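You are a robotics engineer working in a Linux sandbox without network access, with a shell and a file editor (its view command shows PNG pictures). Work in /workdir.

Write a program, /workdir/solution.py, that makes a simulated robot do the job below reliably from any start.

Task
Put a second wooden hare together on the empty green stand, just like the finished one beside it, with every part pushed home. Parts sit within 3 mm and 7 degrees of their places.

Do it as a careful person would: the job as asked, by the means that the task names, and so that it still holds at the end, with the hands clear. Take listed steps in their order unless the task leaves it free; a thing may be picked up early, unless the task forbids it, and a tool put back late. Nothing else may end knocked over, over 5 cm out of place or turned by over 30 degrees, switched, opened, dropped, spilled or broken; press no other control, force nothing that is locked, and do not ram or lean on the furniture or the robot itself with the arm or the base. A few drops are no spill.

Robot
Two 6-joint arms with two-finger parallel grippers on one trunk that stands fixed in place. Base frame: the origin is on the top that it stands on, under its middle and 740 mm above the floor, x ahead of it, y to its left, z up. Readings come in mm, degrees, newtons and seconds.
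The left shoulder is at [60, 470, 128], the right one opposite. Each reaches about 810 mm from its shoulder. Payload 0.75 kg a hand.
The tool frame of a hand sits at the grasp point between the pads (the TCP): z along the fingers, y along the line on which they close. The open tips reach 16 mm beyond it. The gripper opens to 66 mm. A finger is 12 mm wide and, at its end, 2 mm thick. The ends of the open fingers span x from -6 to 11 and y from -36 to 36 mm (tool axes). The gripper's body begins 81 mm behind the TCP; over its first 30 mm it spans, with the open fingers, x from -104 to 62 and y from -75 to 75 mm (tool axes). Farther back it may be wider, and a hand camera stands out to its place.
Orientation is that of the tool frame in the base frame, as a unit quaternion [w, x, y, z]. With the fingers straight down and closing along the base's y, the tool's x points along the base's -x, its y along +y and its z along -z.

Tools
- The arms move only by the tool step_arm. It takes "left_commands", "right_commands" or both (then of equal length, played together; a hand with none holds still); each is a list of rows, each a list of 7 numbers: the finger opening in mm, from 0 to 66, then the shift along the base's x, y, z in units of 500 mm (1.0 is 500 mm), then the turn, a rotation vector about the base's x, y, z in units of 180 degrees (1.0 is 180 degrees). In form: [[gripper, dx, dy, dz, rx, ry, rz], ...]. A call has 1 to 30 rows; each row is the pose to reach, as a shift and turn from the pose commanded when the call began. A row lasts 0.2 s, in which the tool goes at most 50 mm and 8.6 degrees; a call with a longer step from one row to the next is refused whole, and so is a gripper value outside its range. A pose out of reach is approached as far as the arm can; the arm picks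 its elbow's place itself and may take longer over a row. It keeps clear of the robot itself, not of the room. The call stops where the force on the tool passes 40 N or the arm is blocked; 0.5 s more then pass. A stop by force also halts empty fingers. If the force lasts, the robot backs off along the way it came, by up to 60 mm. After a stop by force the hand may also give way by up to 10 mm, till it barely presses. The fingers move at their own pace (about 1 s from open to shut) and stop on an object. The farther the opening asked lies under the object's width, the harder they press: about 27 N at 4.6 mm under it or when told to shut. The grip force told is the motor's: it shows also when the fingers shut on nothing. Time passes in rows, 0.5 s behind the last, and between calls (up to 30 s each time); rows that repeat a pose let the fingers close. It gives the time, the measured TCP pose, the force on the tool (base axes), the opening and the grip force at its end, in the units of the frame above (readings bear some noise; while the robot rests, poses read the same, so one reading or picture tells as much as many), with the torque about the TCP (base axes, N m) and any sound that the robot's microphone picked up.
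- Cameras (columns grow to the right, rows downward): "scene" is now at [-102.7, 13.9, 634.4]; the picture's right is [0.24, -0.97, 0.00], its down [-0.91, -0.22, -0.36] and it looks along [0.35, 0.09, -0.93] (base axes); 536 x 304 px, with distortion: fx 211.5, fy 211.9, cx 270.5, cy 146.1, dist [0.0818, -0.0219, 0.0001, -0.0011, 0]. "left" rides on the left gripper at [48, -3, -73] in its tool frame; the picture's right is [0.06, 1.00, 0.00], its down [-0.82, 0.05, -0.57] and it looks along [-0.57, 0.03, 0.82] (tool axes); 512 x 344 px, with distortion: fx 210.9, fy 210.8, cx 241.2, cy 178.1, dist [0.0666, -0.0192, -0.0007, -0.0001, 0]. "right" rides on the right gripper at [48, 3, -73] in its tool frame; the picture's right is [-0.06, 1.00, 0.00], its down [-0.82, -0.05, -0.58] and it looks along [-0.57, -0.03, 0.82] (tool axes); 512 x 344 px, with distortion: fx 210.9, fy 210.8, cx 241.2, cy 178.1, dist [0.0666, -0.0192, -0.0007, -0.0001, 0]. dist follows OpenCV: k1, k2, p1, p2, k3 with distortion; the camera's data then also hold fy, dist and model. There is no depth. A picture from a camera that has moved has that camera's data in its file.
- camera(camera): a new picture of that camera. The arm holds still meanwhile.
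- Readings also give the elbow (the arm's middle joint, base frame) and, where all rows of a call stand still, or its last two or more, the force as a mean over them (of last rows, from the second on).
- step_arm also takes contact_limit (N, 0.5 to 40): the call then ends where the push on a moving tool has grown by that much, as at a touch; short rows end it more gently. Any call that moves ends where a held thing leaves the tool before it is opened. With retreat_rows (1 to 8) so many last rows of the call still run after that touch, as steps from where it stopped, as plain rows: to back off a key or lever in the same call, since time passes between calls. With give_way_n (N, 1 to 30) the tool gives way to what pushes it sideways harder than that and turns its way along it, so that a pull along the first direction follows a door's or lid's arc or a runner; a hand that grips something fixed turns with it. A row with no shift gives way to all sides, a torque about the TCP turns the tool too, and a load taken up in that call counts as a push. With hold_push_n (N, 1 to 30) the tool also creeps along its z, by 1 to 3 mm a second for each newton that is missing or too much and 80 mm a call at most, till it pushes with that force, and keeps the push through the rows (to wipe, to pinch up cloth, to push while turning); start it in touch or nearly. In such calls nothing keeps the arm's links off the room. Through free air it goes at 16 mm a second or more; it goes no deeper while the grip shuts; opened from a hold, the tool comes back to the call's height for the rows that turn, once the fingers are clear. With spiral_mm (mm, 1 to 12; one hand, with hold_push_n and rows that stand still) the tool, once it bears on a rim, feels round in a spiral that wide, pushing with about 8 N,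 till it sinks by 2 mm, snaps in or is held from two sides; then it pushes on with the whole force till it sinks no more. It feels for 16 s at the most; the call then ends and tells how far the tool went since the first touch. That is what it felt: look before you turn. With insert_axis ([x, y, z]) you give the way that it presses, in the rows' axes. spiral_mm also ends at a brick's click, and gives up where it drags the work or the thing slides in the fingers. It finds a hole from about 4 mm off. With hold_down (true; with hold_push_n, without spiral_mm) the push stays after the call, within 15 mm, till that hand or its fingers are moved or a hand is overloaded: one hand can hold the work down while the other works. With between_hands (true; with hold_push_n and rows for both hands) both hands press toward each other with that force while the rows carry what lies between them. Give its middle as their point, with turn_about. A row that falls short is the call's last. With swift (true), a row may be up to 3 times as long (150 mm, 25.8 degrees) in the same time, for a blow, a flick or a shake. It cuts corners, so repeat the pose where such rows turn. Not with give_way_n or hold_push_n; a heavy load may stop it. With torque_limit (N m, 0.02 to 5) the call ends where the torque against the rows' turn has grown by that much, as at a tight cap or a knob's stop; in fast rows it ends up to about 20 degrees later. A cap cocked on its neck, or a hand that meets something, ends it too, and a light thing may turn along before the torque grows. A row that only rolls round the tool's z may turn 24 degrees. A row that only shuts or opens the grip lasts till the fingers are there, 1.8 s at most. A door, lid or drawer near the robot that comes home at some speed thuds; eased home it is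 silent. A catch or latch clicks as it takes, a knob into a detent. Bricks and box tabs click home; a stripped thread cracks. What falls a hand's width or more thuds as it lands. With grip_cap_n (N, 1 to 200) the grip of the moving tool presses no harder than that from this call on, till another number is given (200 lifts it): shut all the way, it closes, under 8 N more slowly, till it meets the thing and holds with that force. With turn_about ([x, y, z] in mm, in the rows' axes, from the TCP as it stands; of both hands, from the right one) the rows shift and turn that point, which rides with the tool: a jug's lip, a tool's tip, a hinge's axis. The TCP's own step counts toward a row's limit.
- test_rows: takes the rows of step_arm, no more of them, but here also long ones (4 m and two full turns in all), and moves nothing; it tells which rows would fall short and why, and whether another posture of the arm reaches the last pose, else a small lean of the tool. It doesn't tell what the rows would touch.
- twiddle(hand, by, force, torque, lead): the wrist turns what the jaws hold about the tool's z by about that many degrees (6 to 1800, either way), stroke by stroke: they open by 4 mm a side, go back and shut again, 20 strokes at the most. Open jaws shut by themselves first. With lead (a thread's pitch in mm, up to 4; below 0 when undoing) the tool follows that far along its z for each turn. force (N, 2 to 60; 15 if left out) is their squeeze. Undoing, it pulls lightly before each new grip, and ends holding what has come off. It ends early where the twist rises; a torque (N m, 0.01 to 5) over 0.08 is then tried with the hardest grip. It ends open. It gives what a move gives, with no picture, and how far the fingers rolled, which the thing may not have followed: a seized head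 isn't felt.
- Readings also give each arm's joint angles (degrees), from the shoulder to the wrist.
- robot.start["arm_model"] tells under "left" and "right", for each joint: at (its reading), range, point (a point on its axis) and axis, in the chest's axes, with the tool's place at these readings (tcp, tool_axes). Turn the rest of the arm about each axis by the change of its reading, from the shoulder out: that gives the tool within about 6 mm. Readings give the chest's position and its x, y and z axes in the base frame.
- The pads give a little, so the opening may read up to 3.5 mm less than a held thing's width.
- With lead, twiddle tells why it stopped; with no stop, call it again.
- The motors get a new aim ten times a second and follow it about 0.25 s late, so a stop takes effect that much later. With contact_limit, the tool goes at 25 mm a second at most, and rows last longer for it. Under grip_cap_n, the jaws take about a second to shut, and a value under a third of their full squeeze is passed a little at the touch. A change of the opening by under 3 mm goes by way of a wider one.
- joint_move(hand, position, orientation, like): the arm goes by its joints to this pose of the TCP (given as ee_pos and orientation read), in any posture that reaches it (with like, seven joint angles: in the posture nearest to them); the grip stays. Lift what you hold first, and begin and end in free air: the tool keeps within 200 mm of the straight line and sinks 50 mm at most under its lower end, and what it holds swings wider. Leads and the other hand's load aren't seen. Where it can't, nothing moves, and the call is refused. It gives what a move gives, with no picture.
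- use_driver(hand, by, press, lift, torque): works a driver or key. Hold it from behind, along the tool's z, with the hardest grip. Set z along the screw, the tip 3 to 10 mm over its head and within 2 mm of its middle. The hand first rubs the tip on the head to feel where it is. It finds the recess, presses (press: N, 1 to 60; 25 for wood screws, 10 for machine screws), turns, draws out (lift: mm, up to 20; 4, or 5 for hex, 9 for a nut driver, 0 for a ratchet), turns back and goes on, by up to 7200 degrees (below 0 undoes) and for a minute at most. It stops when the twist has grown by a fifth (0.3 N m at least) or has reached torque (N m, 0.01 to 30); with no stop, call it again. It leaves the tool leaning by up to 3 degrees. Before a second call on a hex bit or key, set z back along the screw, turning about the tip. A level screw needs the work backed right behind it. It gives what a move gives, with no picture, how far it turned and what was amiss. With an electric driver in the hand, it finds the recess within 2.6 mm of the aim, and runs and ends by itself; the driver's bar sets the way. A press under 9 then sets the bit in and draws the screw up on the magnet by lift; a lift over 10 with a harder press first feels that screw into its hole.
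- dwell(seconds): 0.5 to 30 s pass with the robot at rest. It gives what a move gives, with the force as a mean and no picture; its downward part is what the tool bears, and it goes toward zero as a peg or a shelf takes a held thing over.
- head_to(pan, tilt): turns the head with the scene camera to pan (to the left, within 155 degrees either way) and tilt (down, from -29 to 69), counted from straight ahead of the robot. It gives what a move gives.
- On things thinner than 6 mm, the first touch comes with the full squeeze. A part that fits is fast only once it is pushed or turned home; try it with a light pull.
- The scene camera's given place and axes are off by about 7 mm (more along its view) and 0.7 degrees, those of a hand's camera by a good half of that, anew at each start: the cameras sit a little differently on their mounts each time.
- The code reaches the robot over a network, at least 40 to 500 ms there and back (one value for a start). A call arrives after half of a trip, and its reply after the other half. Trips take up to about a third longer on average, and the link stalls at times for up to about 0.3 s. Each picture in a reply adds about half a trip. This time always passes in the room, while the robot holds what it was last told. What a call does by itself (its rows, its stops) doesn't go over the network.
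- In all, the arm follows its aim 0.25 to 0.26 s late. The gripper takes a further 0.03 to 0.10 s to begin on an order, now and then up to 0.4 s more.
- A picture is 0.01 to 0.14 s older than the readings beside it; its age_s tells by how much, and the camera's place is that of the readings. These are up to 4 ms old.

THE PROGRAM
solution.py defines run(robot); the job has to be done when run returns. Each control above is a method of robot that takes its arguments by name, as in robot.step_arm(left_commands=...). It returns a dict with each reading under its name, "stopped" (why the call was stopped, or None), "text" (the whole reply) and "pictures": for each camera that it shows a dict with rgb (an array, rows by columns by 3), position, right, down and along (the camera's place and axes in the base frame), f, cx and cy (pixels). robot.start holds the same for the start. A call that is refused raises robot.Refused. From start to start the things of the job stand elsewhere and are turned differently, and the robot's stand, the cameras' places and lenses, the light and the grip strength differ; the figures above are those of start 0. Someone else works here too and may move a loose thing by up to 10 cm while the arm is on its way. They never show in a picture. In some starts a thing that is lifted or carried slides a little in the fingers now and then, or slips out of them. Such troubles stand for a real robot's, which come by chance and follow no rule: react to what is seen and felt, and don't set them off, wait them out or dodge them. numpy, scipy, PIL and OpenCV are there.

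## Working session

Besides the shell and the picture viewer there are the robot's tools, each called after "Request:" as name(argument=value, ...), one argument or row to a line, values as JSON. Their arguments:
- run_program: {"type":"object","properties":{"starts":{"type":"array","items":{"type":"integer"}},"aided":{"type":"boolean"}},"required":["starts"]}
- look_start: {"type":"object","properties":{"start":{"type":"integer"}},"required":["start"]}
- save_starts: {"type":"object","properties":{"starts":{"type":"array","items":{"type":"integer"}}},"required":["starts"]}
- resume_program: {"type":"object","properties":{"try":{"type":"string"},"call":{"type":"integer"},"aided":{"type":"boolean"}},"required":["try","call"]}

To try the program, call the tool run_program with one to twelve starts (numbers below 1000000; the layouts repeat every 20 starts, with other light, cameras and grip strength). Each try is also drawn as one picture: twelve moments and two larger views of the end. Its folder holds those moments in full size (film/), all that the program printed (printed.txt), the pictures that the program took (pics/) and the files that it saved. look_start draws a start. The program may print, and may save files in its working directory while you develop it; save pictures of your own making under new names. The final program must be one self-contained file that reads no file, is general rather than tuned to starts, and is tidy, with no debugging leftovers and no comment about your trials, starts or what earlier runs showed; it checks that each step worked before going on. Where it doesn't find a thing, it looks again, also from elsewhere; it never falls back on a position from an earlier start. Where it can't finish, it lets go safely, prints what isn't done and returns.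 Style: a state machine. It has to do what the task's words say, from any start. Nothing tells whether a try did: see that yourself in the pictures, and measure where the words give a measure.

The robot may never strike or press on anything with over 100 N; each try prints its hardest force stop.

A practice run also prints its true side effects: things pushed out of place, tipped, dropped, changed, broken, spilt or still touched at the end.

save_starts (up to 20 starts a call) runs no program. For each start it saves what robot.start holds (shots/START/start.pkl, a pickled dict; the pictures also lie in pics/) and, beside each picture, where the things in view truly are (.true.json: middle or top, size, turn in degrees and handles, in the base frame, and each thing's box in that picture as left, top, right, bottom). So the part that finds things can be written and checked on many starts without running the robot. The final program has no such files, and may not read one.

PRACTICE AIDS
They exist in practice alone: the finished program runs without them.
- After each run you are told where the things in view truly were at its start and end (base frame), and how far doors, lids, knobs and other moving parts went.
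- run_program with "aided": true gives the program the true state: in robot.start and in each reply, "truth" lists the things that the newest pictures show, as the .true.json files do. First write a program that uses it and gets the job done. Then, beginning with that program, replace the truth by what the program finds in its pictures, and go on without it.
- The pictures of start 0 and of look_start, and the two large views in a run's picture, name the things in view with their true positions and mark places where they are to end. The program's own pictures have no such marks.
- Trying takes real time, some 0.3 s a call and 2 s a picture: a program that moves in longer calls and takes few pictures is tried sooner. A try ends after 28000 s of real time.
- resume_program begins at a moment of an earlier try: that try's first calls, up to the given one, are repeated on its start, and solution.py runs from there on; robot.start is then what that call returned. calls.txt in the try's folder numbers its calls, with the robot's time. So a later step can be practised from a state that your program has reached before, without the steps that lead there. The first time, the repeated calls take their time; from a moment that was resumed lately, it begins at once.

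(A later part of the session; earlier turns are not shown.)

```bash
cd /workdir; cat src/h_finder.py
```

```text
# ---------------------------------------------------------------- finding things

ON_TABLE = (20, 20, 1, 0.3, 0.3, 20)
NEARBY = (4, 4, 3, 0.6, 0.6, 2.5)
IN_FINGERS = (1.2, 0.6, 1.2, 1.5, 3, 1.5)
# Scores of a fit: for a thing that is known to be there, for one that may not be, and for one that leaves no doubt.
FAINT, SEEN, PLAIN = 0.14, 0.22, 0.4
PART_PAINTS = sorted({kind.paint for kind in KINDS})
FIELD = np.stack(np.meshgrid(np.arange(-100, 560, 4.0), np.arange(-480, 481, 4.0), [0.0], indexing="ij"), -1)[:, :, 0]
# Views of the stand for the right arm, mirrored for the left: shift of the aim, azimuth, elevation, distance.
SURVEY = (((0, 0), 60, 65, 270), ((0, 0), 10, 60, 230), ((20, -130), 0, 75, 290), ((0, -120), 90, 65, 280),
          ((0, 0), 90, 88, 240), ((0, 0), 130, 50, 250), ((40, -40), 185, 65, 260), ((30, -130), 180, 80, 280))


class Finder:
    """Takes the pictures and keeps the room's knowledge up to date."""

    def __init__(self, robot, room):
        self.robot, self.room = robot, room
        self.head_error, self.head_tint = np.eye(4), BOARD_TINT
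        self.clutter = 0

    def overview(self, pan=0):
        """A picture from the head, with both arms out of the way."""
        self.room.park_both()
        self.robot.head_to(pan=pan, tilt=68)
        picture = Picture(self.robot.camera(camera="scene")["pictures"]["scene"], self.head_tint)
        picture.pose = self.head_error @ picture.pose
        picture.bystanders = [shape for arm in self.room.arms for shape in arm.shapes()] + self.room.fixtures()
        return picture

    def look_at(self, point, earlier=(), others=(), distance=190, elevation=45):
        """A list with a close picture of a point, from a side that adds to the earlier ones; empty if there is no way."""
        room, eyes = self.room, [picture.pose[:3, 3] for picture in earlier]
        for arm, joints in islice(room.lookouts(room.arms, point, eyes, others, distance, elevation), 5):
            try:
                arm.grip = MAX_OPENING
                room.park(room.other(arm))
                room.go(arm, joints, 20)
                return [arm.look()]
            except Blocked:
                continue
        return []

    def look_round(self, point, count, others=(), distance=190, elevation=45):
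        pictures = []
        for _ in range(count):
            pictures += self.look_at(point, pictures, others, distance, elevation)
        return pictures

    # ---- the stand, the finished hare and the board

    def find_stands(self, picture):
        """Finds the empty stand and the finished hare roughly. Returns whether it did."""
        count, labels, stats, centres = cv2.connectedComponentsWithStats(np.uint8(picture.paints[GREEN] > 0.5))
        places = [picture.on_level(centres[k], STAND_TOP) for k in range(1, count) if stats[k, cv2.CC_STAT_AREA] > 60]
        places = [place for place in places if norm(place) < 800]
        found = []
        for shape, reach in ((STAND, 20), (FINISHED_HARE, 60)):
            poses = [shift(*place[:2]) @ spin for place in places for spin in spins(24)]
            ranked = sorted((slide([picture], shape, pose, grid(reach, 4), band=6) for pose in poses),
                            key=itemgetter(0), reverse=True)
            if not ranked or ranked[0][0] < 0:
                return False
            found.append(best_fit([picture], shape, [pose for _, pose in ranked[:4]],
                                  stiffness((9, 9, 6, 0.7, 0.7, 9)), reaches=(3, 2, 1.5)).pose)
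            places = [place for place in places if norm((place - found[0][:3, 3])[:2]) > 70]
        self.room.stand, self.room.model = map(levelled, found)
        self.room.board = self.room.stand @ shift(5)
        return True

    def calibrate(self):
        """Looks at the stand from many sides with each hand. Returns the pictures, or None if it saw too little."""
        room, sightings, pictures = self.room, [], []
        first_guess = room.stand
        for arm in room.arms:
            arm.find_fingers([arm.look()])
            own = []
            for (dx, dy), azimuth, elevation, distance in SURVEY:
                target = room.stand[:3, 3] + [dx, dy * arm.sign, 10]
                try:
                    room.travel(arm, arm.viewpoint(target, azimuth * arm.sign, elevation, distance), 35)
                except Blocked:
                    continue
                picture, others = arm.look(), [(FINISHED_HARE, room.model)]
                own.append(picture)
                if len(own) == 1:
                    arm.gauge()
                pose = slide([picture], STAND, room.stand, grid(60, 4), others, 7)[1]
                found = fit([picture], STAND, pose, stiffness((15, 15, 15, 4, 4, 4)), others, (10, 7, 5, 3, 2, 1.5, 1.5))
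                if found.score > 0.35 and found.count > 80:
                    weight = np.linalg.cholesky(loosened(found.information / 2, [0.3] * 3 + [0.15] * 3)).T
                    sightings.append((arm, picture.joints, inverse(picture.pose) @ found.pose, weight))
                    room.stand = calibrate(room.arms, sightings, first_guess)
            if sum(sighting[0] is arm for sighting in sightings) < 4:
                return None
            arm.find_fingers(own)
            room.stand = calibrate(room.arms, sightings, first_guess)
            arm.tint = board_tint([arm.place(picture) for picture in own], room.stand @ shift(5))
            pictures += own
        for picture in pictures:
            picture.arm.place(picture).balance(picture.arm.tint)
        correction = room.stand @ inverse(first_guess)
        room.model = correction @ room.model
        room.board = self.measure(pictures, BOARD, correction @ room.board)
        pictures.insert(0, self.calibrate_head())
        room.model = self.measure(pictures, FINISHED_HARE, room.model)
        return pictures

    def calibrate_head(self):
        """Corrects the head camera's pose and tint by the stand and the board. Returns its picture."""
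        picture, things = self.overview(), joined([(BOARD, self.room.board), (STAND, self.room.stand)])
        pose = slide([picture], things, np.eye(4), grid(40, 3), band=6)[1]
        error = inverse(fit([picture], things, pose, stiffness((9, 9, 9, 0.8, 0.8, 1)), reaches=(4, 3, 2, 1.5, 1.5)).pose)
        picture.pose, self.head_error = error @ picture.pose, error @ self.head_error
        self.head_tint = board_tint([picture], self.room.board)
        picture.balance(self.head_tint)
        return picture

    def measure(self, pictures, shape, pose, reach=24):
        """The pose of one of the big things that stand level on the table."""
        others = [thing for thing in self.room.things() if thing[0] is not shape]
        pose = slide(pictures, shape, pose, grid(reach, 3), others, 4)[1]
        return levelled(fit(pictures, shape, pose, stiffness(ON_TABLE), others, (8, 5, 3, 2, 1.5)).pose)

    # ---- loose parts

    def take_stock(self):
        """Forgets the parts that are no longer where they were, and follows the stand. Returns the overview."""
        room, picture = self.room, self.overview()
        room.stand = levelled(room.stand)
        room.loose = [part for part in room.loose
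                      if vote([picture], [part.kind.paint], part.middle + grid(7, 2)[None], []).max() > 0.2]
        pose = slide([picture], room.hare, room.stand, grid(120, 4), band=6)[1]
        if norm(difference(pose, room.stand)[:3]) > 12:
            turned_poses = (slide([picture], room.hare, pose @ spin, grid(12, 3), band=6) for spin in spins(36))
            room.stand = max(turned_poses, key=itemgetter(0))[1]
            room.stand = self.measure([picture] + self.look_round(room.stand[:3, 3], 2, distance=260), room.hare, room.stand)
        if not room.missing():
            self.clutter = maximum_filter(self.blobs([picture]), (1, 5, 5)).clip(0)
        return picture

    def blobs(self, pictures):
        """For each paint of the parts, how much it stands out at each point of the field."""
        room = self.room
        ground, known = FIELD + room.support(FIELD)[..., None] * Z, room.things() + [(BOARD, room.board)]
        votes = np.max([vote(pictures, PART_PAINTS, ground + height * Z, known) for height in (6, 20)], 0)
        return gaussian_filter(votes, (0, 1.3, 1.3)) - gaussian_filter(votes, (0, 12, 12))

    def spots(self, pictures, clutter):
        """Places that show the paint of a missing part, the likeliest first: strength, point and kinds."""
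        room, spots, blobs = self.room, [], self.blobs(pictures) - clutter
        for layer, row, column in np.argwhere((blobs == maximum_filter(blobs, (1, 9, 9))) & (blobs > 0.1)):
            point, kinds = FIELD[row, column], [kind for kind in room.missing() if kind.paint == PART_PAINTS[layer]]
            if kinds and all(norm((point - arm.shoulder)[:2]) > ARM_BASE.high[0] + 15 for arm in room.arms):
                spots.append((blobs[layer, row, column], point + (room.support(point) + 12) * Z, kinds))
        for slot in RACK_SLOTS if EAR in room.missing() else ():
            point = carry(room.board @ slot, EAR.shape.middle)
            if all(norm(part.middle - point) > 10 for part in room.loose):
                spots.append((0.12 + 2 * vote(pictures, [EAR.paint], point + grid(3, 1.5)[None], []).max(), point, [EAR]))
        return sorted(spots, key=itemgetter(0), reverse=True)

    def search(self, pictures, patience, clutter=0):
        """Inspects the likeliest spots till all parts are known, or till too many spots have held none."""
        room, tried = self.room, []
        while room.missing() and patience:
            spots = [(strength, point, kinds) for strength, point, kinds in self.spots(pictures, clutter)
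                     if not any(paint == kinds[0].paint and norm(point - earlier) < 20 for paint, earlier in tried)]
            if not spots:
                break
            room.unknown = [point for strength, point, _ in spots if strength > 0.3]
            _, point, kinds = spots[0]
            tried.append((kinds[0].paint, point))
            patience -= not self.inspect(point, kinds)
        room.unknown = []

    def sweep(self):
        """Hand pictures that together cover the table round the board."""
        points = [carry(self.room.board, [x, y, 0]) for y, x in product((-300, -100, 100, 300), (-120, 120))]
        return [picture for point in points for picture in self.look_at(point, distance=280, elevation=70)]

    def inspect(self, point, kinds):
        """Looks at a spot from two sides and notes the part that lies there. Returns whether there is one."""
        room = self.room
        others = room.things() + room.fixtures()
        pictures = self.look_round(point, 2, others)
        for picture in pictures:
            picture.paints = picture.paints * (1 - cover(picture, room.things()))
        if not pictures:
            return False
        found, kind = max(((self.identify(pictures, kind, point), kind) for kind in kinds), key=lambda pair: evidence(pair[0]))
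        if found.score < SEEN or found.count < 40:
            return False
        room.loose.append(self.squared(Part(kind, found.pose, loosened(found.information, (2.5, 2.5, 2, 0.7, 0.7, 0.7)))))
        return True

    def identify(self, pictures, kind, point):
        """The best fit of a kind of part near a point, among all the ways in which it can lie."""
        room, shape = self.room, kind.shape
        beyond = np.abs(carry(inverse(room.board), point)[:2]) - BOARD.high[:2]
        outward = room.board[:3, beyond.argmax()] * np.sign(carry(inverse(room.board), point)[beyond.argmax()])
        attitudes = [spin @ resting(shape, up) for up, _ in kind.rests for spin in spins(18)]
        if abs(beyond.max()) < 50:
            attitudes += [turn(np.cross(Z, outward), lean) @ pose for lean in (10, 22) for pose in attitudes[:18]]
        poses = [shift(*point[:2]) @ attitude for attitude in attitudes]
        for reach, step, keep in ((32, 4, 30), (4.5, 1.5, 8)):
            ranked = sorted((slide(pictures, shape, room.laid(shape, pose), grid(reach, step), band=1 + step / 2) for pose in poses),
                            key=itemgetter(0), reverse=True)
            poses = [pose for _, pose in ranked[:keep]]
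        if kind is EAR:
            poses += [slide(pictures, shape, room.board @ slot, grid(6, 1.5))[1] for slot in RACK_SLOTS
                      if norm(carry(room.board @ slot, shape.middle) - point) < 30]
        others, prior = room.things() + [(BOARD, room.board)], stiffness((6, 6, 2, 8, 8, 12))
        found = best_fit(pictures, shape, poses, prior, others, (5, 3, 2, 1.5))
        return fit(pictures, shape, found.pose, prior, others, (2.5, 1.5, 1.5))

    def squared(self, part):
        """An ear that stands in the rack is turned just as the rack is."""
        for slot in RACK_SLOTS if part.kind is EAR else ():
            error = difference(self.room.board @ slot, part.pose, EAR.shape.middle)
            if norm(error[:3]) < 8 and norm(error[3:]) < 25:
                part.pose = nudge(part.pose, error * [0, 0, 0, 1, 1, 1], EAR.shape.middle)
                part.certainty = part.certainty + stiffness((99, 99, 99, 0.5, 0.5, 0.5))
                part.engaged = True
        return part

    def see_loose(self, arm, part):
        """Refines a loose part's pose from where the hand is. Returns the score of the fit."""
        picture, shape = arm.look(), part.kind.shape
        others = self.room.things(part) + [(BOARD, self.room.board)]
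        found = best_fit([picture], shape, [part.pose, slide([picture], shape, part.pose, grid(7, 1), others)[1]],
                         part.certainty, others)
        part.pose, part.certainty = found.pose, loosened(found.information, (0.7, 0.7, 0.7, 0.3, 0.3, 0.3))
        self.squared(part)
        return found.score

    def free_spots(self, picture, part):
        """Flat places with room round them, where a part can be set down."""
        room, spots = self.room, []
        things = room.things(part) + room.fixtures()
        holders = carry(room.board, [piece.middle for piece in BOARD.pieces[1:]])
        for x, y in product((-135, -45, 45, 135), range(-220, 221, 40)):
            spot = carry(room.board, [x, y, 0])
            firm = abs(x) < BOARD.high[0] or vote([picture], [OAK], spot + grid(40, 8)[None], []).min() > 0.1
            gap = min(clearance([(UNKNOWN_PART, shift(*spot))], things, 60), norm(holders - spot).min() - 50)
            if firm and gap > 10:
                spots.append((abs(spot[1]) / 4 - gap, spot))
        return [spot for _, spot in sorted(spots, key=itemgetter(0))[:6]]

    # ---- the held part and the hare

    def post_watcher(self, arm, point, hands, earlier):
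        """Brings the other camera to see a point from a new side, clear of this arm at these poses. Returns its arm."""
        room = self.room
        busy = [shape for hand in hands for shape in arm.shapes(arm.joints_for(hand), arm.opening + 16)]
        others = room.things() + room.fixtures() + arm.shapes(arm.joints_for(hands[0]))[:4]
        eyes = [arm.camera_at(arm.joints)[:3, 3], *earlier]
        for watcher, joints in islice(room.lookouts([room.other(arm)], point, eyes, others, 165, 27, busy), 4):
            try:
                watcher.grip = MAX_OPENING
                room.go(watcher, joints, 20)
                return watcher
            except Blocked:
                continue
        return None

    def watch(self, arm, watcher):
        """Pictures from the hand that watches, if there is one, and from the hand at work."""
        pictures = [hand.look() for hand in (watcher, arm) if hand]
        if watcher:
            pictures[0].bystanders = arm.shapes()[:4]
        return self.agree(pictures, arm.shapes()[4:])

    def find_hare(self, picture, others):
        """The pose in which a picture shows the unfinished hare, or None."""
        room = self.room
        others = [*others, *(thing for thing in room.things() if thing[0] is not room.hare)]
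        found = fit([picture], room.hare, room.stand, stiffness(NEARBY), others)
        if found.score < PLAIN:
            planes = grid(16, 1.6), grid(12, 1.5) @ picture.pose[:3, :3].T
            poses = [slide([picture], room.hare, room.stand, offsets, others)[1] for offsets in planes]
            found = best_fit([picture], room.hare, [found.pose, *poses], stiffness(NEARBY), others)
        return found.pose if found.score > FAINT and found.count > 40 else None

    def agree(self, pictures, others=()):
        """Takes the hare's pose from the last picture, and corrects the poses of the other pictures by it."""
        room, kept = self.room, pictures[-1:]
        for picture in pictures[::-1]:
            pose = self.find_hare(picture, others)
            if pose is not None and picture is pictures[-1]:
                room.stand = pose
            elif pose is not None:
                picture.pose = room.stand @ inverse(pose) @ picture.pose
                kept.insert(0, picture)
        return kept

    def view_hare(self, point, count, distance, without=None):
        """Pictures of a point of the hare from several sides."""
        room = self.room
        others = [(assembly([entry for entry in room.fitted if entry != without]), room.stand)] if without else []
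        return self.agree(self.look_round(point, count, others + room.things()[1:] + room.fixtures(), distance, 30))

    def see_held(self, pictures, part):
        """Measures how a part sits in the fingers of the hand that took the last picture, also after it has slid."""
        hand, shape = pictures[-1].arm.hand, part.kind.shape
        others, prior = self.room.things() + [(BOARD, self.room.board)], stiffness(IN_FINGERS, hand)
        expected = hand @ part.in_hand

        def merit(option):
            change = difference(option.pose, expected, shape.middle)
            return evidence(option) - 8 - norm(change[:3]) / 2 - norm(change[3:]) / 5 if option.score > 0.3 else -np.inf

        found = fit(pictures, shape, expected, prior, others)
        if found.score < PLAIN:
            offsets = grid(14, 1.5)[:, [0, 2, 1]] @ hand[:3, :3].T
            poses = (nudge(expected, np.r_[0, 0, 0, angle * hand[:3, 1]], shape.middle) for angle in range(-48, 49, 6))
            ranked = sorted((slide(pictures, shape, pose, offsets, others, 1.2) for pose in poses), key=itemgetter(0), reverse=True)
            moved = max((fit(pictures, shape, pose, prior, others) for _, pose in ranked[:3]), key=merit)
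            found = moved if merit(moved) > evidence(found) else found
        part.pose = found.pose if found.score > FAINT else expected
        if part.kind is EGG:
            self.see_peg(pictures, part, others)
        part.in_hand = inverse(hand) @ part.pose

    def see_peg(self, pictures, egg, others):
        """Finds how the egg's square peg is turned, which its round shell does not show."""
        poses = [egg.pose @ turn(Z, angle) for angle in sorted(range(-40, 41, 10), key=abs)]
        found = best_fit(pictures, EGG_PEG, poses, stiffness((0.3, 0.3, 0.3, 0.3, 0.3, 15), egg.pose),
                         others + [(EGG_SHELL, egg.pose)], (3, 2, 2, 1.5, 1.5))
        egg.pose = egg.pose @ turn(Z, heading(inverse(egg.pose) @ found.pose))

    def see_seat(self, arm, watcher, number):
        """Measures the held part and its seat together. Returns the seat's pose."""
        room, part, pictures = self.room, arm.load, self.watch(arm, watcher)
        self.see_held(pictures, part)
        host, others = HOSTS.get(part.kind), room.things()[1:]
        if host:
            others.append((assembly([entry for entry in room.fitted if entry[0] is not host]), room.stand))
        shape, place = (host.shape, host.seats[0]) if host else (room.hare, np.eye(4))
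        guesses = [(shape, room.stand @ place, stiffness((1, 1, 1, 0.5, 0.5, 3 if host else 0.5))),
                   (part.kind.shape, part.pose, stiffness(IN_FINGERS, arm.hand))]
        base, held = fit_together(pictures, guesses, others, (3, 2, 1.5))
        if min(base.score, held.score) < FAINT:
            raise Blocked(f"lost sight of the {part.kind.name} or its seat")
        part.pose, part.in_hand = held.pose, inverse(arm.hand) @ held.pose
        return base.pose @ inverse(place) @ part.kind.seats[number]

    def judge(self, pictures, kind, number):
        """Measures one part of the hare against the rest. Returns its fit, and how far it stands out of its seat."""
        room, seat = self.room, kind.seats[number]
        rest = assembly([entry for entry in room.fitted if entry != (kind, number)])
        prior = stiffness(np.r_[0.8 + 3 * np.abs(kind.way), 3, 3, 4], room.stand @ seat)
        results = []
        for out in range(0, int(kind.travel) + 5, 4):
            guesses = [(rest, room.stand, stiffness(NEARBY)), (kind.shape, room.stand @ seat @ shift(*-out * kind.way), prior)]
            stand, found = fit_together(pictures, guesses, room.things()[1:])
            results.append((found, -(inverse(stand.pose @ seat) @ found.pose)[:3, 3] @ kind.way))
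            if found.score > PLAIN:
                break
        return max(results, key=lambda result: evidence(result[0]))
```

```bash
cd /workdir; cat src/i_job.py
```

```text
# ---------------------------------------------------------------- the job

TRIES = 8
HOME = 1.4
# How to hold a part on each attempt to enter its seat: aside in two directions, and twisted.
PROBES = (0, 0, 0), (0, 0, 0), (0, 0, 4), (0, 0, -4), (1.3, 0, 0), (-1.3, 0, 0), (0, 1.3, 0), (0, -1.3, 0)


class Job:
    """The state machine. Each state is a method that returns the next state, or None at the end."""

    def __init__(self, robot):
        self.robot, self.room = robot, Room([Arm(robot, "left"), Arm(robot, "right")])
        self.finder = Finder(robot, self.room)
        self.tries, self.setbacks, self.standing_out = Counter(), [], {}
        self.arm = self.watcher = self.part = self.grasp = self.planner = None
        self.origin = self.target = self.seat = self.offset = self.probes = None
        self.calibrated, self.watch_posts = False, []

    def run(self):
        state = self.survey
        while state:
            try:
                state = state()
            except (Blocked, self.robot.Refused) as trouble:
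                print("Setback:", trouble)
                state = self.recover

    def may_try(self, what, limit):
        self.tries[what] += 1
        return self.tries[what] <= limit

    # ---- finding out and choosing

    def survey(self):
        """Finds the stand, calibrates the arms on it and finds the parts."""
        if not self.may_try("survey", 3):
            return self.finish
        if not any(self.finder.find_stands(self.finder.overview(pan)) for pan in (0, 25, -25)):
            return self.survey
        pictures = self.finder.calibrate()
        if pictures is None:
            return self.survey
        self.calibrated = True
        self.finder.search(pictures, 2)
        return self.choose

    def choose(self):
        """Decides which part is next and how to take it up."""
        room, finder = self.room, self.finder
        due = [kind for kind in KINDS if room.free_seats(kind) and self.tries[kind] < TRIES * len(kind.seats)
               and not (kind in NEEDS and room.free_seats(NEEDS[kind]))]
        if not due:
            return self.review
        kind = due[0]
        self.tries[kind] += 1
        overview = finder.take_stock()
        finder.search([overview], 2, finder.clutter)
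        if not any(part.kind is kind for part in room.loose):
            finder.search([finder.overview()] + finder.sweep(), 5)
        parts = [part for part in room.loose if part.kind is kind]
        for part in sorted(parts, key=lambda part: part.pose[2, 2]):
            self.planner = Planner(room, part, finder.free_spots(overview, part), self.setbacks)
            grip = self.planner.first_grip()
            if grip:
                self.part, (self.arm, self.grasp, self.arm.grip) = part, grip
                return self.pick
        self.tries[kind] += 2
        if parts:
            return self.choose
        room.set_fitted(room.fitted + [(kind, room.free_seats(kind)[0])])
        return self.examine

    # ---- handling a part

    def pick(self):
        """Takes the part up, and measures how it sits in the fingers."""
        arm, part, grasp, finder = self.arm, self.part, self.grasp, self.finder
        self.setbacks.append((arm, part.pose @ grasp.hand))
        self.room.travel(arm, part.pose @ grasp.hand @ shift(z=-APPROACH))
        for back in (16, 0):
            if finder.see_loose(arm, part) < FAINT:
                self.room.loose.remove(part)
                self.withdraw(0 if back else APPROACH - 16)
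                return self.choose
            hand = part.pose @ grasp.hand
            if back:
                arm.glide(hand @ shift(z=-back))
        if arm.creep(hand, hand[:3, 2], stride=4, push=4, spread=0.5) > 2.5:
            raise Blocked(f"the fingers did not get round the {part.kind.name}")
        arm.relax()
        opening = arm.opening
        arm.set_grip(0)
        if not max(3, grasp.width - 5) < arm.opening < grasp.width + 4:
            arm.set_grip(opening)
            self.room.loose.remove(part)
            raise Blocked(f"the grip missed the {part.kind.name}")
        in_hand = inverse(arm.hand) @ part.pose
        arm.load, part.width, part.in_hand = part, arm.opening, shift(y=-(in_hand @ grasp.hand)[1, 3]) @ in_hand
        self.origin, self.watch_posts, self.tries["carry"] = part.pose, [], 0
        if part.engaged:
            self.draw_out()
        else:
            arm.glide(shift(z=22) @ arm.hand, 8)
        part.engaged = False
        finder.see_held([arm.look()], part)
        self.setbacks.pop()
        return self.carry

    def draw_out(self):
        """Pulls the held part gently out of a slot or off its seat."""
        arm, kind = self.arm, self.part.kind
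        way = -(arm.hand @ self.part.in_hand)[:3, :3] @ kind.way
        if arm.creep(shift(*(kind.travel + 6) * way) @ arm.hand, way, stride=4, push=9) > 5:
            raise Blocked(f"the {kind.name} did not come free")

    def carry(self):
        """Decides where the held part goes."""
        self.target, self.seat = self.planner.destination(self.arm, self.grasp, self.may_try("carry", 3))
        if self.target:
            return self.approach
        if self.seat is None or self.tries["carry"] > 5:
            self.seat = self.origin
        return self.set_down if self.tries["carry"] < 8 else self.let_go

    def set_down(self):
        """Puts the part on a free spot, to be taken up anew."""
        arm, part = self.arm, self.part
        self.room.travel(arm, shift(z=25) @ self.seat @ inverse(part.in_hand))
        self.finder.see_held([arm.look()], part)
        arm.glide(shift(z=9) @ self.seat @ inverse(part.in_hand))
        arm.creep(shift(z=-12) @ self.seat @ inverse(part.in_hand), -Z, push=2.5, spread=0.8)
        return self.let_go

    def let_go(self):
        """Leaves the part where it is, as a loose one."""
        part = self.part
        self.release()
        part.certainty = stiffness((3, 3, 2, 5, 5, 5))
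        if self.finder.see_loose(self.arm, part) < SEEN:
            self.room.loose.remove(part)
        return self.choose

    def release(self):
        """Opens the fingers as far as there is room, and draws them back."""
        arm, part = self.arm, self.part
        arm.relax()
        part.pose, part.in_hand, arm.load = arm.hand @ part.in_hand, None, None
        things = self.room.things(part)
        openings = [min(arm.opening + spare, MAX_OPENING) for spare in (16, 11, 7)]
        arm.set_grip(next((wide for wide in openings if clearance(hand_shapes(arm.hand, wide), things, 1) >= 1), openings[-1]))
        self.withdraw(APPROACH)

    def withdraw(self, distance):
        """Draws the hand back along its fingers, or as far as the arm can."""
        arm = self.arm
        for back in np.arange(distance, 0, -8):
            if arm.slack(arm.joints_for(arm.hand @ shift(z=-back))) > 0:
                return arm.glide(arm.hand @ shift(z=-back), 12)

    # ---- putting a part in

    def sight(self):
        """Looks at the held part and its seat. Returns how far it is out of the seat, and its offset to the side."""
        kind, (number, spin) = self.part.kind, self.target
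        self.seat = self.finder.see_seat(self.arm, self.watcher, number) @ spin
        miss = carry(inverse(self.seat) @ self.part.pose, kind.joint) - kind.joint
        return -miss @ kind.way, miss - (miss @ kind.way) * kind.way

    def aim(self, out):
        """The pose of the hand that holds the part so far out of its seat."""
        return self.seat @ shift(*-out * self.part.kind.way) @ self.offset @ inverse(self.part.in_hand)

    def advance(self, out, **options):
        kind = self.part.kind
        self.arm.creep(self.aim(out), self.seat[:3, :3] @ kind.way, carry(self.part.in_hand, kind.joint), **options)

    def approach(self):
        """Brings the part before its seat, and the other hand's camera to its side."""
        arm, kind = self.arm, self.part.kind
        self.seat, self.offset, self.probes = self.planner.seated(*self.target), np.eye(4), iter(PROBES)
        self.setbacks.append((arm, self.aim(0)))
        self.room.travel(arm, self.aim(kind.travel + HOVER))
        hands = [self.aim(kind.travel + 5), self.aim(0), self.aim(0) @ shift(z=-APPROACH), arm.hand]
        point = carry(self.seat, kind.joint - (kind.travel + 5) * kind.way)
        self.watcher = self.finder.post_watcher(arm, point, hands, self.watch_posts)
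        if self.watcher:
            self.watch_posts.append(self.watcher.camera_at(self.watcher.joints)[:3, 3])
        self.sight()
        if norm(difference(self.aim(0), arm.hand)[3:]) > 15:
            self.setbacks.pop()
            self.watch_posts = []
            return self.carry
        return self.line_up

    def line_up(self):
        """Holds the part just short of its seat, squarely before it."""
        arm, kind, probe = self.arm, self.part.kind, next(self.probes, None)
        if probe is None:
            raise Blocked(f"the {kind.name} would not enter its seat")
        self.offset = shift(*np.dot(probe[:2], [X, np.cross(kind.way, X)])) @ turn(kind.way, probe[2])
        for _ in range(3):
            arm.glide(self.aim(kind.travel + 8), 8)
            self.sight()
            miss = difference(self.aim(kind.travel + 8), arm.hand, carry(self.part.in_hand, kind.joint))
            if norm(miss[:3]) < 5 and norm(miss[3:]) < 5:
                return self.enter
        raise Blocked(f"the {kind.name} could not be lined up")

    def enter(self):
        """Feels the part into its seat by a few millimetres."""
        arm, kind = self.arm, self.part.kind
        way, joint = self.seat[:3, :3] @ kind.way, carry(self.part.in_hand, kind.joint)
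        self.advance(kind.travel + 2.5)
        for _ in range(4):
            miss = difference(self.aim(0), arm.hand, joint)
            if norm(np.cross(miss[:3], way)) < 0.45 and norm(miss[3:]) < 1.5:
                break
            arm.correct(self.aim(kind.travel + 1.5), joint, np.r_[0.25 + np.abs(way), 0.7, 0.7, 0.7])
        self.advance(kind.travel - 4, push=3)
        out, self.offset[:3, 3] = self.sight()
        if out < kind.travel - 2.3 and norm(self.offset[:3, 3]) < 3:
            return self.push_home
        arm.relax()
        arm.glide(shift(*-14 * way) @ arm.hand, 8)
        return self.line_up

    def push_home(self):
        """Slides the part to the end of its seat and lets go of it."""
        beyond, enough = (3, 0.8) if self.part.kind.way[2] else (1, 1.8)
        for push in (4, 8, 12):
            self.advance(-beyond, stride=3, push=push, spread=0.7)
            out, self.offset[:3, 3] = self.sight()
            if out < enough:
                break
        self.release()
        self.setbacks.pop()
        self.room.loose.remove(self.part)
        self.room.set_fitted(self.room.fitted + [(self.part.kind, self.target[0])])
        return self.check

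    # ---- checking

    def check(self):
        """Looks at the part that was last put in, from where the hands are."""
        kind, number = self.room.fitted[-1]
        found, out = self.finder.judge(self.finder.watch(self.arm, self.watcher), kind, number)
        home = found.score > 0.3 and found.count > 30 and out < (3.5 if kind is ARM else HOME)
        return self.choose if home else self.examine

    def examine(self):
        """Looks at the part that was last put in, from two new sides."""
        room, (kind, number) = self.room, self.room.fitted[-1]
        point = carry(room.stand @ kind.seats[number], kind.shape.middle)
        self.assess(self.finder.view_hare(point, 2, 170, (kind, number)), kind, number)
        return self.press

    def assess(self, pictures, kind, number):
        """Notes what is to be done about a part of the hare: nothing, pressing it in, or putting it in anew."""
        room = self.room
        if not pictures:
            return
        found, out = self.finder.judge(pictures, kind, number)
        self.standing_out.pop((kind, number), None)
        if found.count < 25 or found.score > SEEN and out < HOME:
            return
        if found.score > SEEN and kind is ARM:
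            self.standing_out[kind, number] = out
        elif kind not in [NEEDS.get(other) for other, _ in room.fitted]:
            room.set_fitted([entry for entry in room.fitted if entry != (kind, number)])
            if found.score > SEEN:
                room.loose.append(Part(kind, found.pose, stiffness((2, 2, 2, 2, 2, 2)), engaged=True))

    def press(self):
        """Pushes an arm of the hare that stands out home with the shut fingertips."""
        room = self.room
        entry = next((entry for entry in self.standing_out if self.may_try(entry, 5)), None)
        if entry is None:
            return self.choose
        kind, number = entry
        planner, seat = Planner(room, Part(kind, None, None), [], self.setbacks), room.stand @ kind.seats[number]
        choice = cheapest(product(room.arms, pokes()), lambda arm, poke: planner.awkwardness(arm, seat @ poke.hand),
                          lambda arm, poke: planner.fitting(arm, poke, seat))[1]
        if choice is None:
            return self.press
        arm, poke = self.arm, _ = choice

        def aim(out):
            return room.stand @ kind.seats[number] @ shift(*-out * kind.way) @ poke.hand

        self.setbacks.append((arm, aim(0)))
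        arm.set_grip(30)
        room.travel(arm, aim(kind.travel + HOVER))
        self.finder.agree([arm.look()])
        arm.set_grip(0)
        arm.glide(aim(self.standing_out[entry] + 6), 8)
        arm.creep(aim(-0.7 - 0.7 * self.tries[entry]), seat[:3, :3] @ kind.way, spread=0.8)
        arm.relax()
        arm.glide(aim(kind.travel + HOVER))
        self.setbacks.pop()
        del self.standing_out[entry]
        return self.press

    def review(self):
        """Looks at the whole hare from all round."""
        room = self.room
        if not self.may_try("review", 7):
            return self.finish
        pictures = self.finder.view_hare(carry(room.stand, [-10, 0, 85]), 4, 220)
        before = len(room.fitted)
        for kind, number in room.fitted[::-1]:
            self.assess(pictures, kind, number)
        to_press = any(self.tries[entry] < 5 for entry in self.standing_out)
        return self.press if to_press or len(room.fitted) < before else self.finish

    # ---- trouble and the end

    def recover(self):
        """Gets clear after a move that failed."""
        room, arm = self.room, self.arm
        if not self.may_try("recover", 30):
            return self.finish
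        if not self.calibrated:
            return self.survey
        if arm is None:
            return self.choose
        arm.relax()
        if arm.load and arm.opening < 0.6 * arm.load.width:
            room.loose.remove(arm.load)
            arm.load = None
        if arm.load is None:
            self.withdraw(APPROACH if arm.hand[2, 3] < 200 else 0)
            return self.choose
        if self.may_try(("back off", self.part.kind, self.tries[self.part.kind], self.tries["carry"]), 2):
            if self.part.engaged or clearance(arm.shapes()[4:], [(room.hare, room.stand)]) < 5:
                self.draw_out()
            elif arm.hand[2, 3] < 60:
                arm.glide(shift(z=25) @ arm.hand, 8)
        return self.carry

    def finish(self):
        """Takes the hands away and tells what is not done."""
        room = self.room
        for arm in room.arms:
            try:
                if arm.load:
                    self.release()
                room.park(arm)
            except Blocked as trouble:
                print(f"The {arm.side} arm could not park:", trouble)
        undone = [f"{kind.name} not fitted" for kind in KINDS for _ in room.free_seats(kind)]
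        undone += [f"{kind.name} stands {out:.1f} mm out" for (kind, _), out in self.standing_out.items()]
        print("Not done: " + ", ".join(undone) if undone else "The hare is complete.")


def run(robot):
    Job(robot).run()
```

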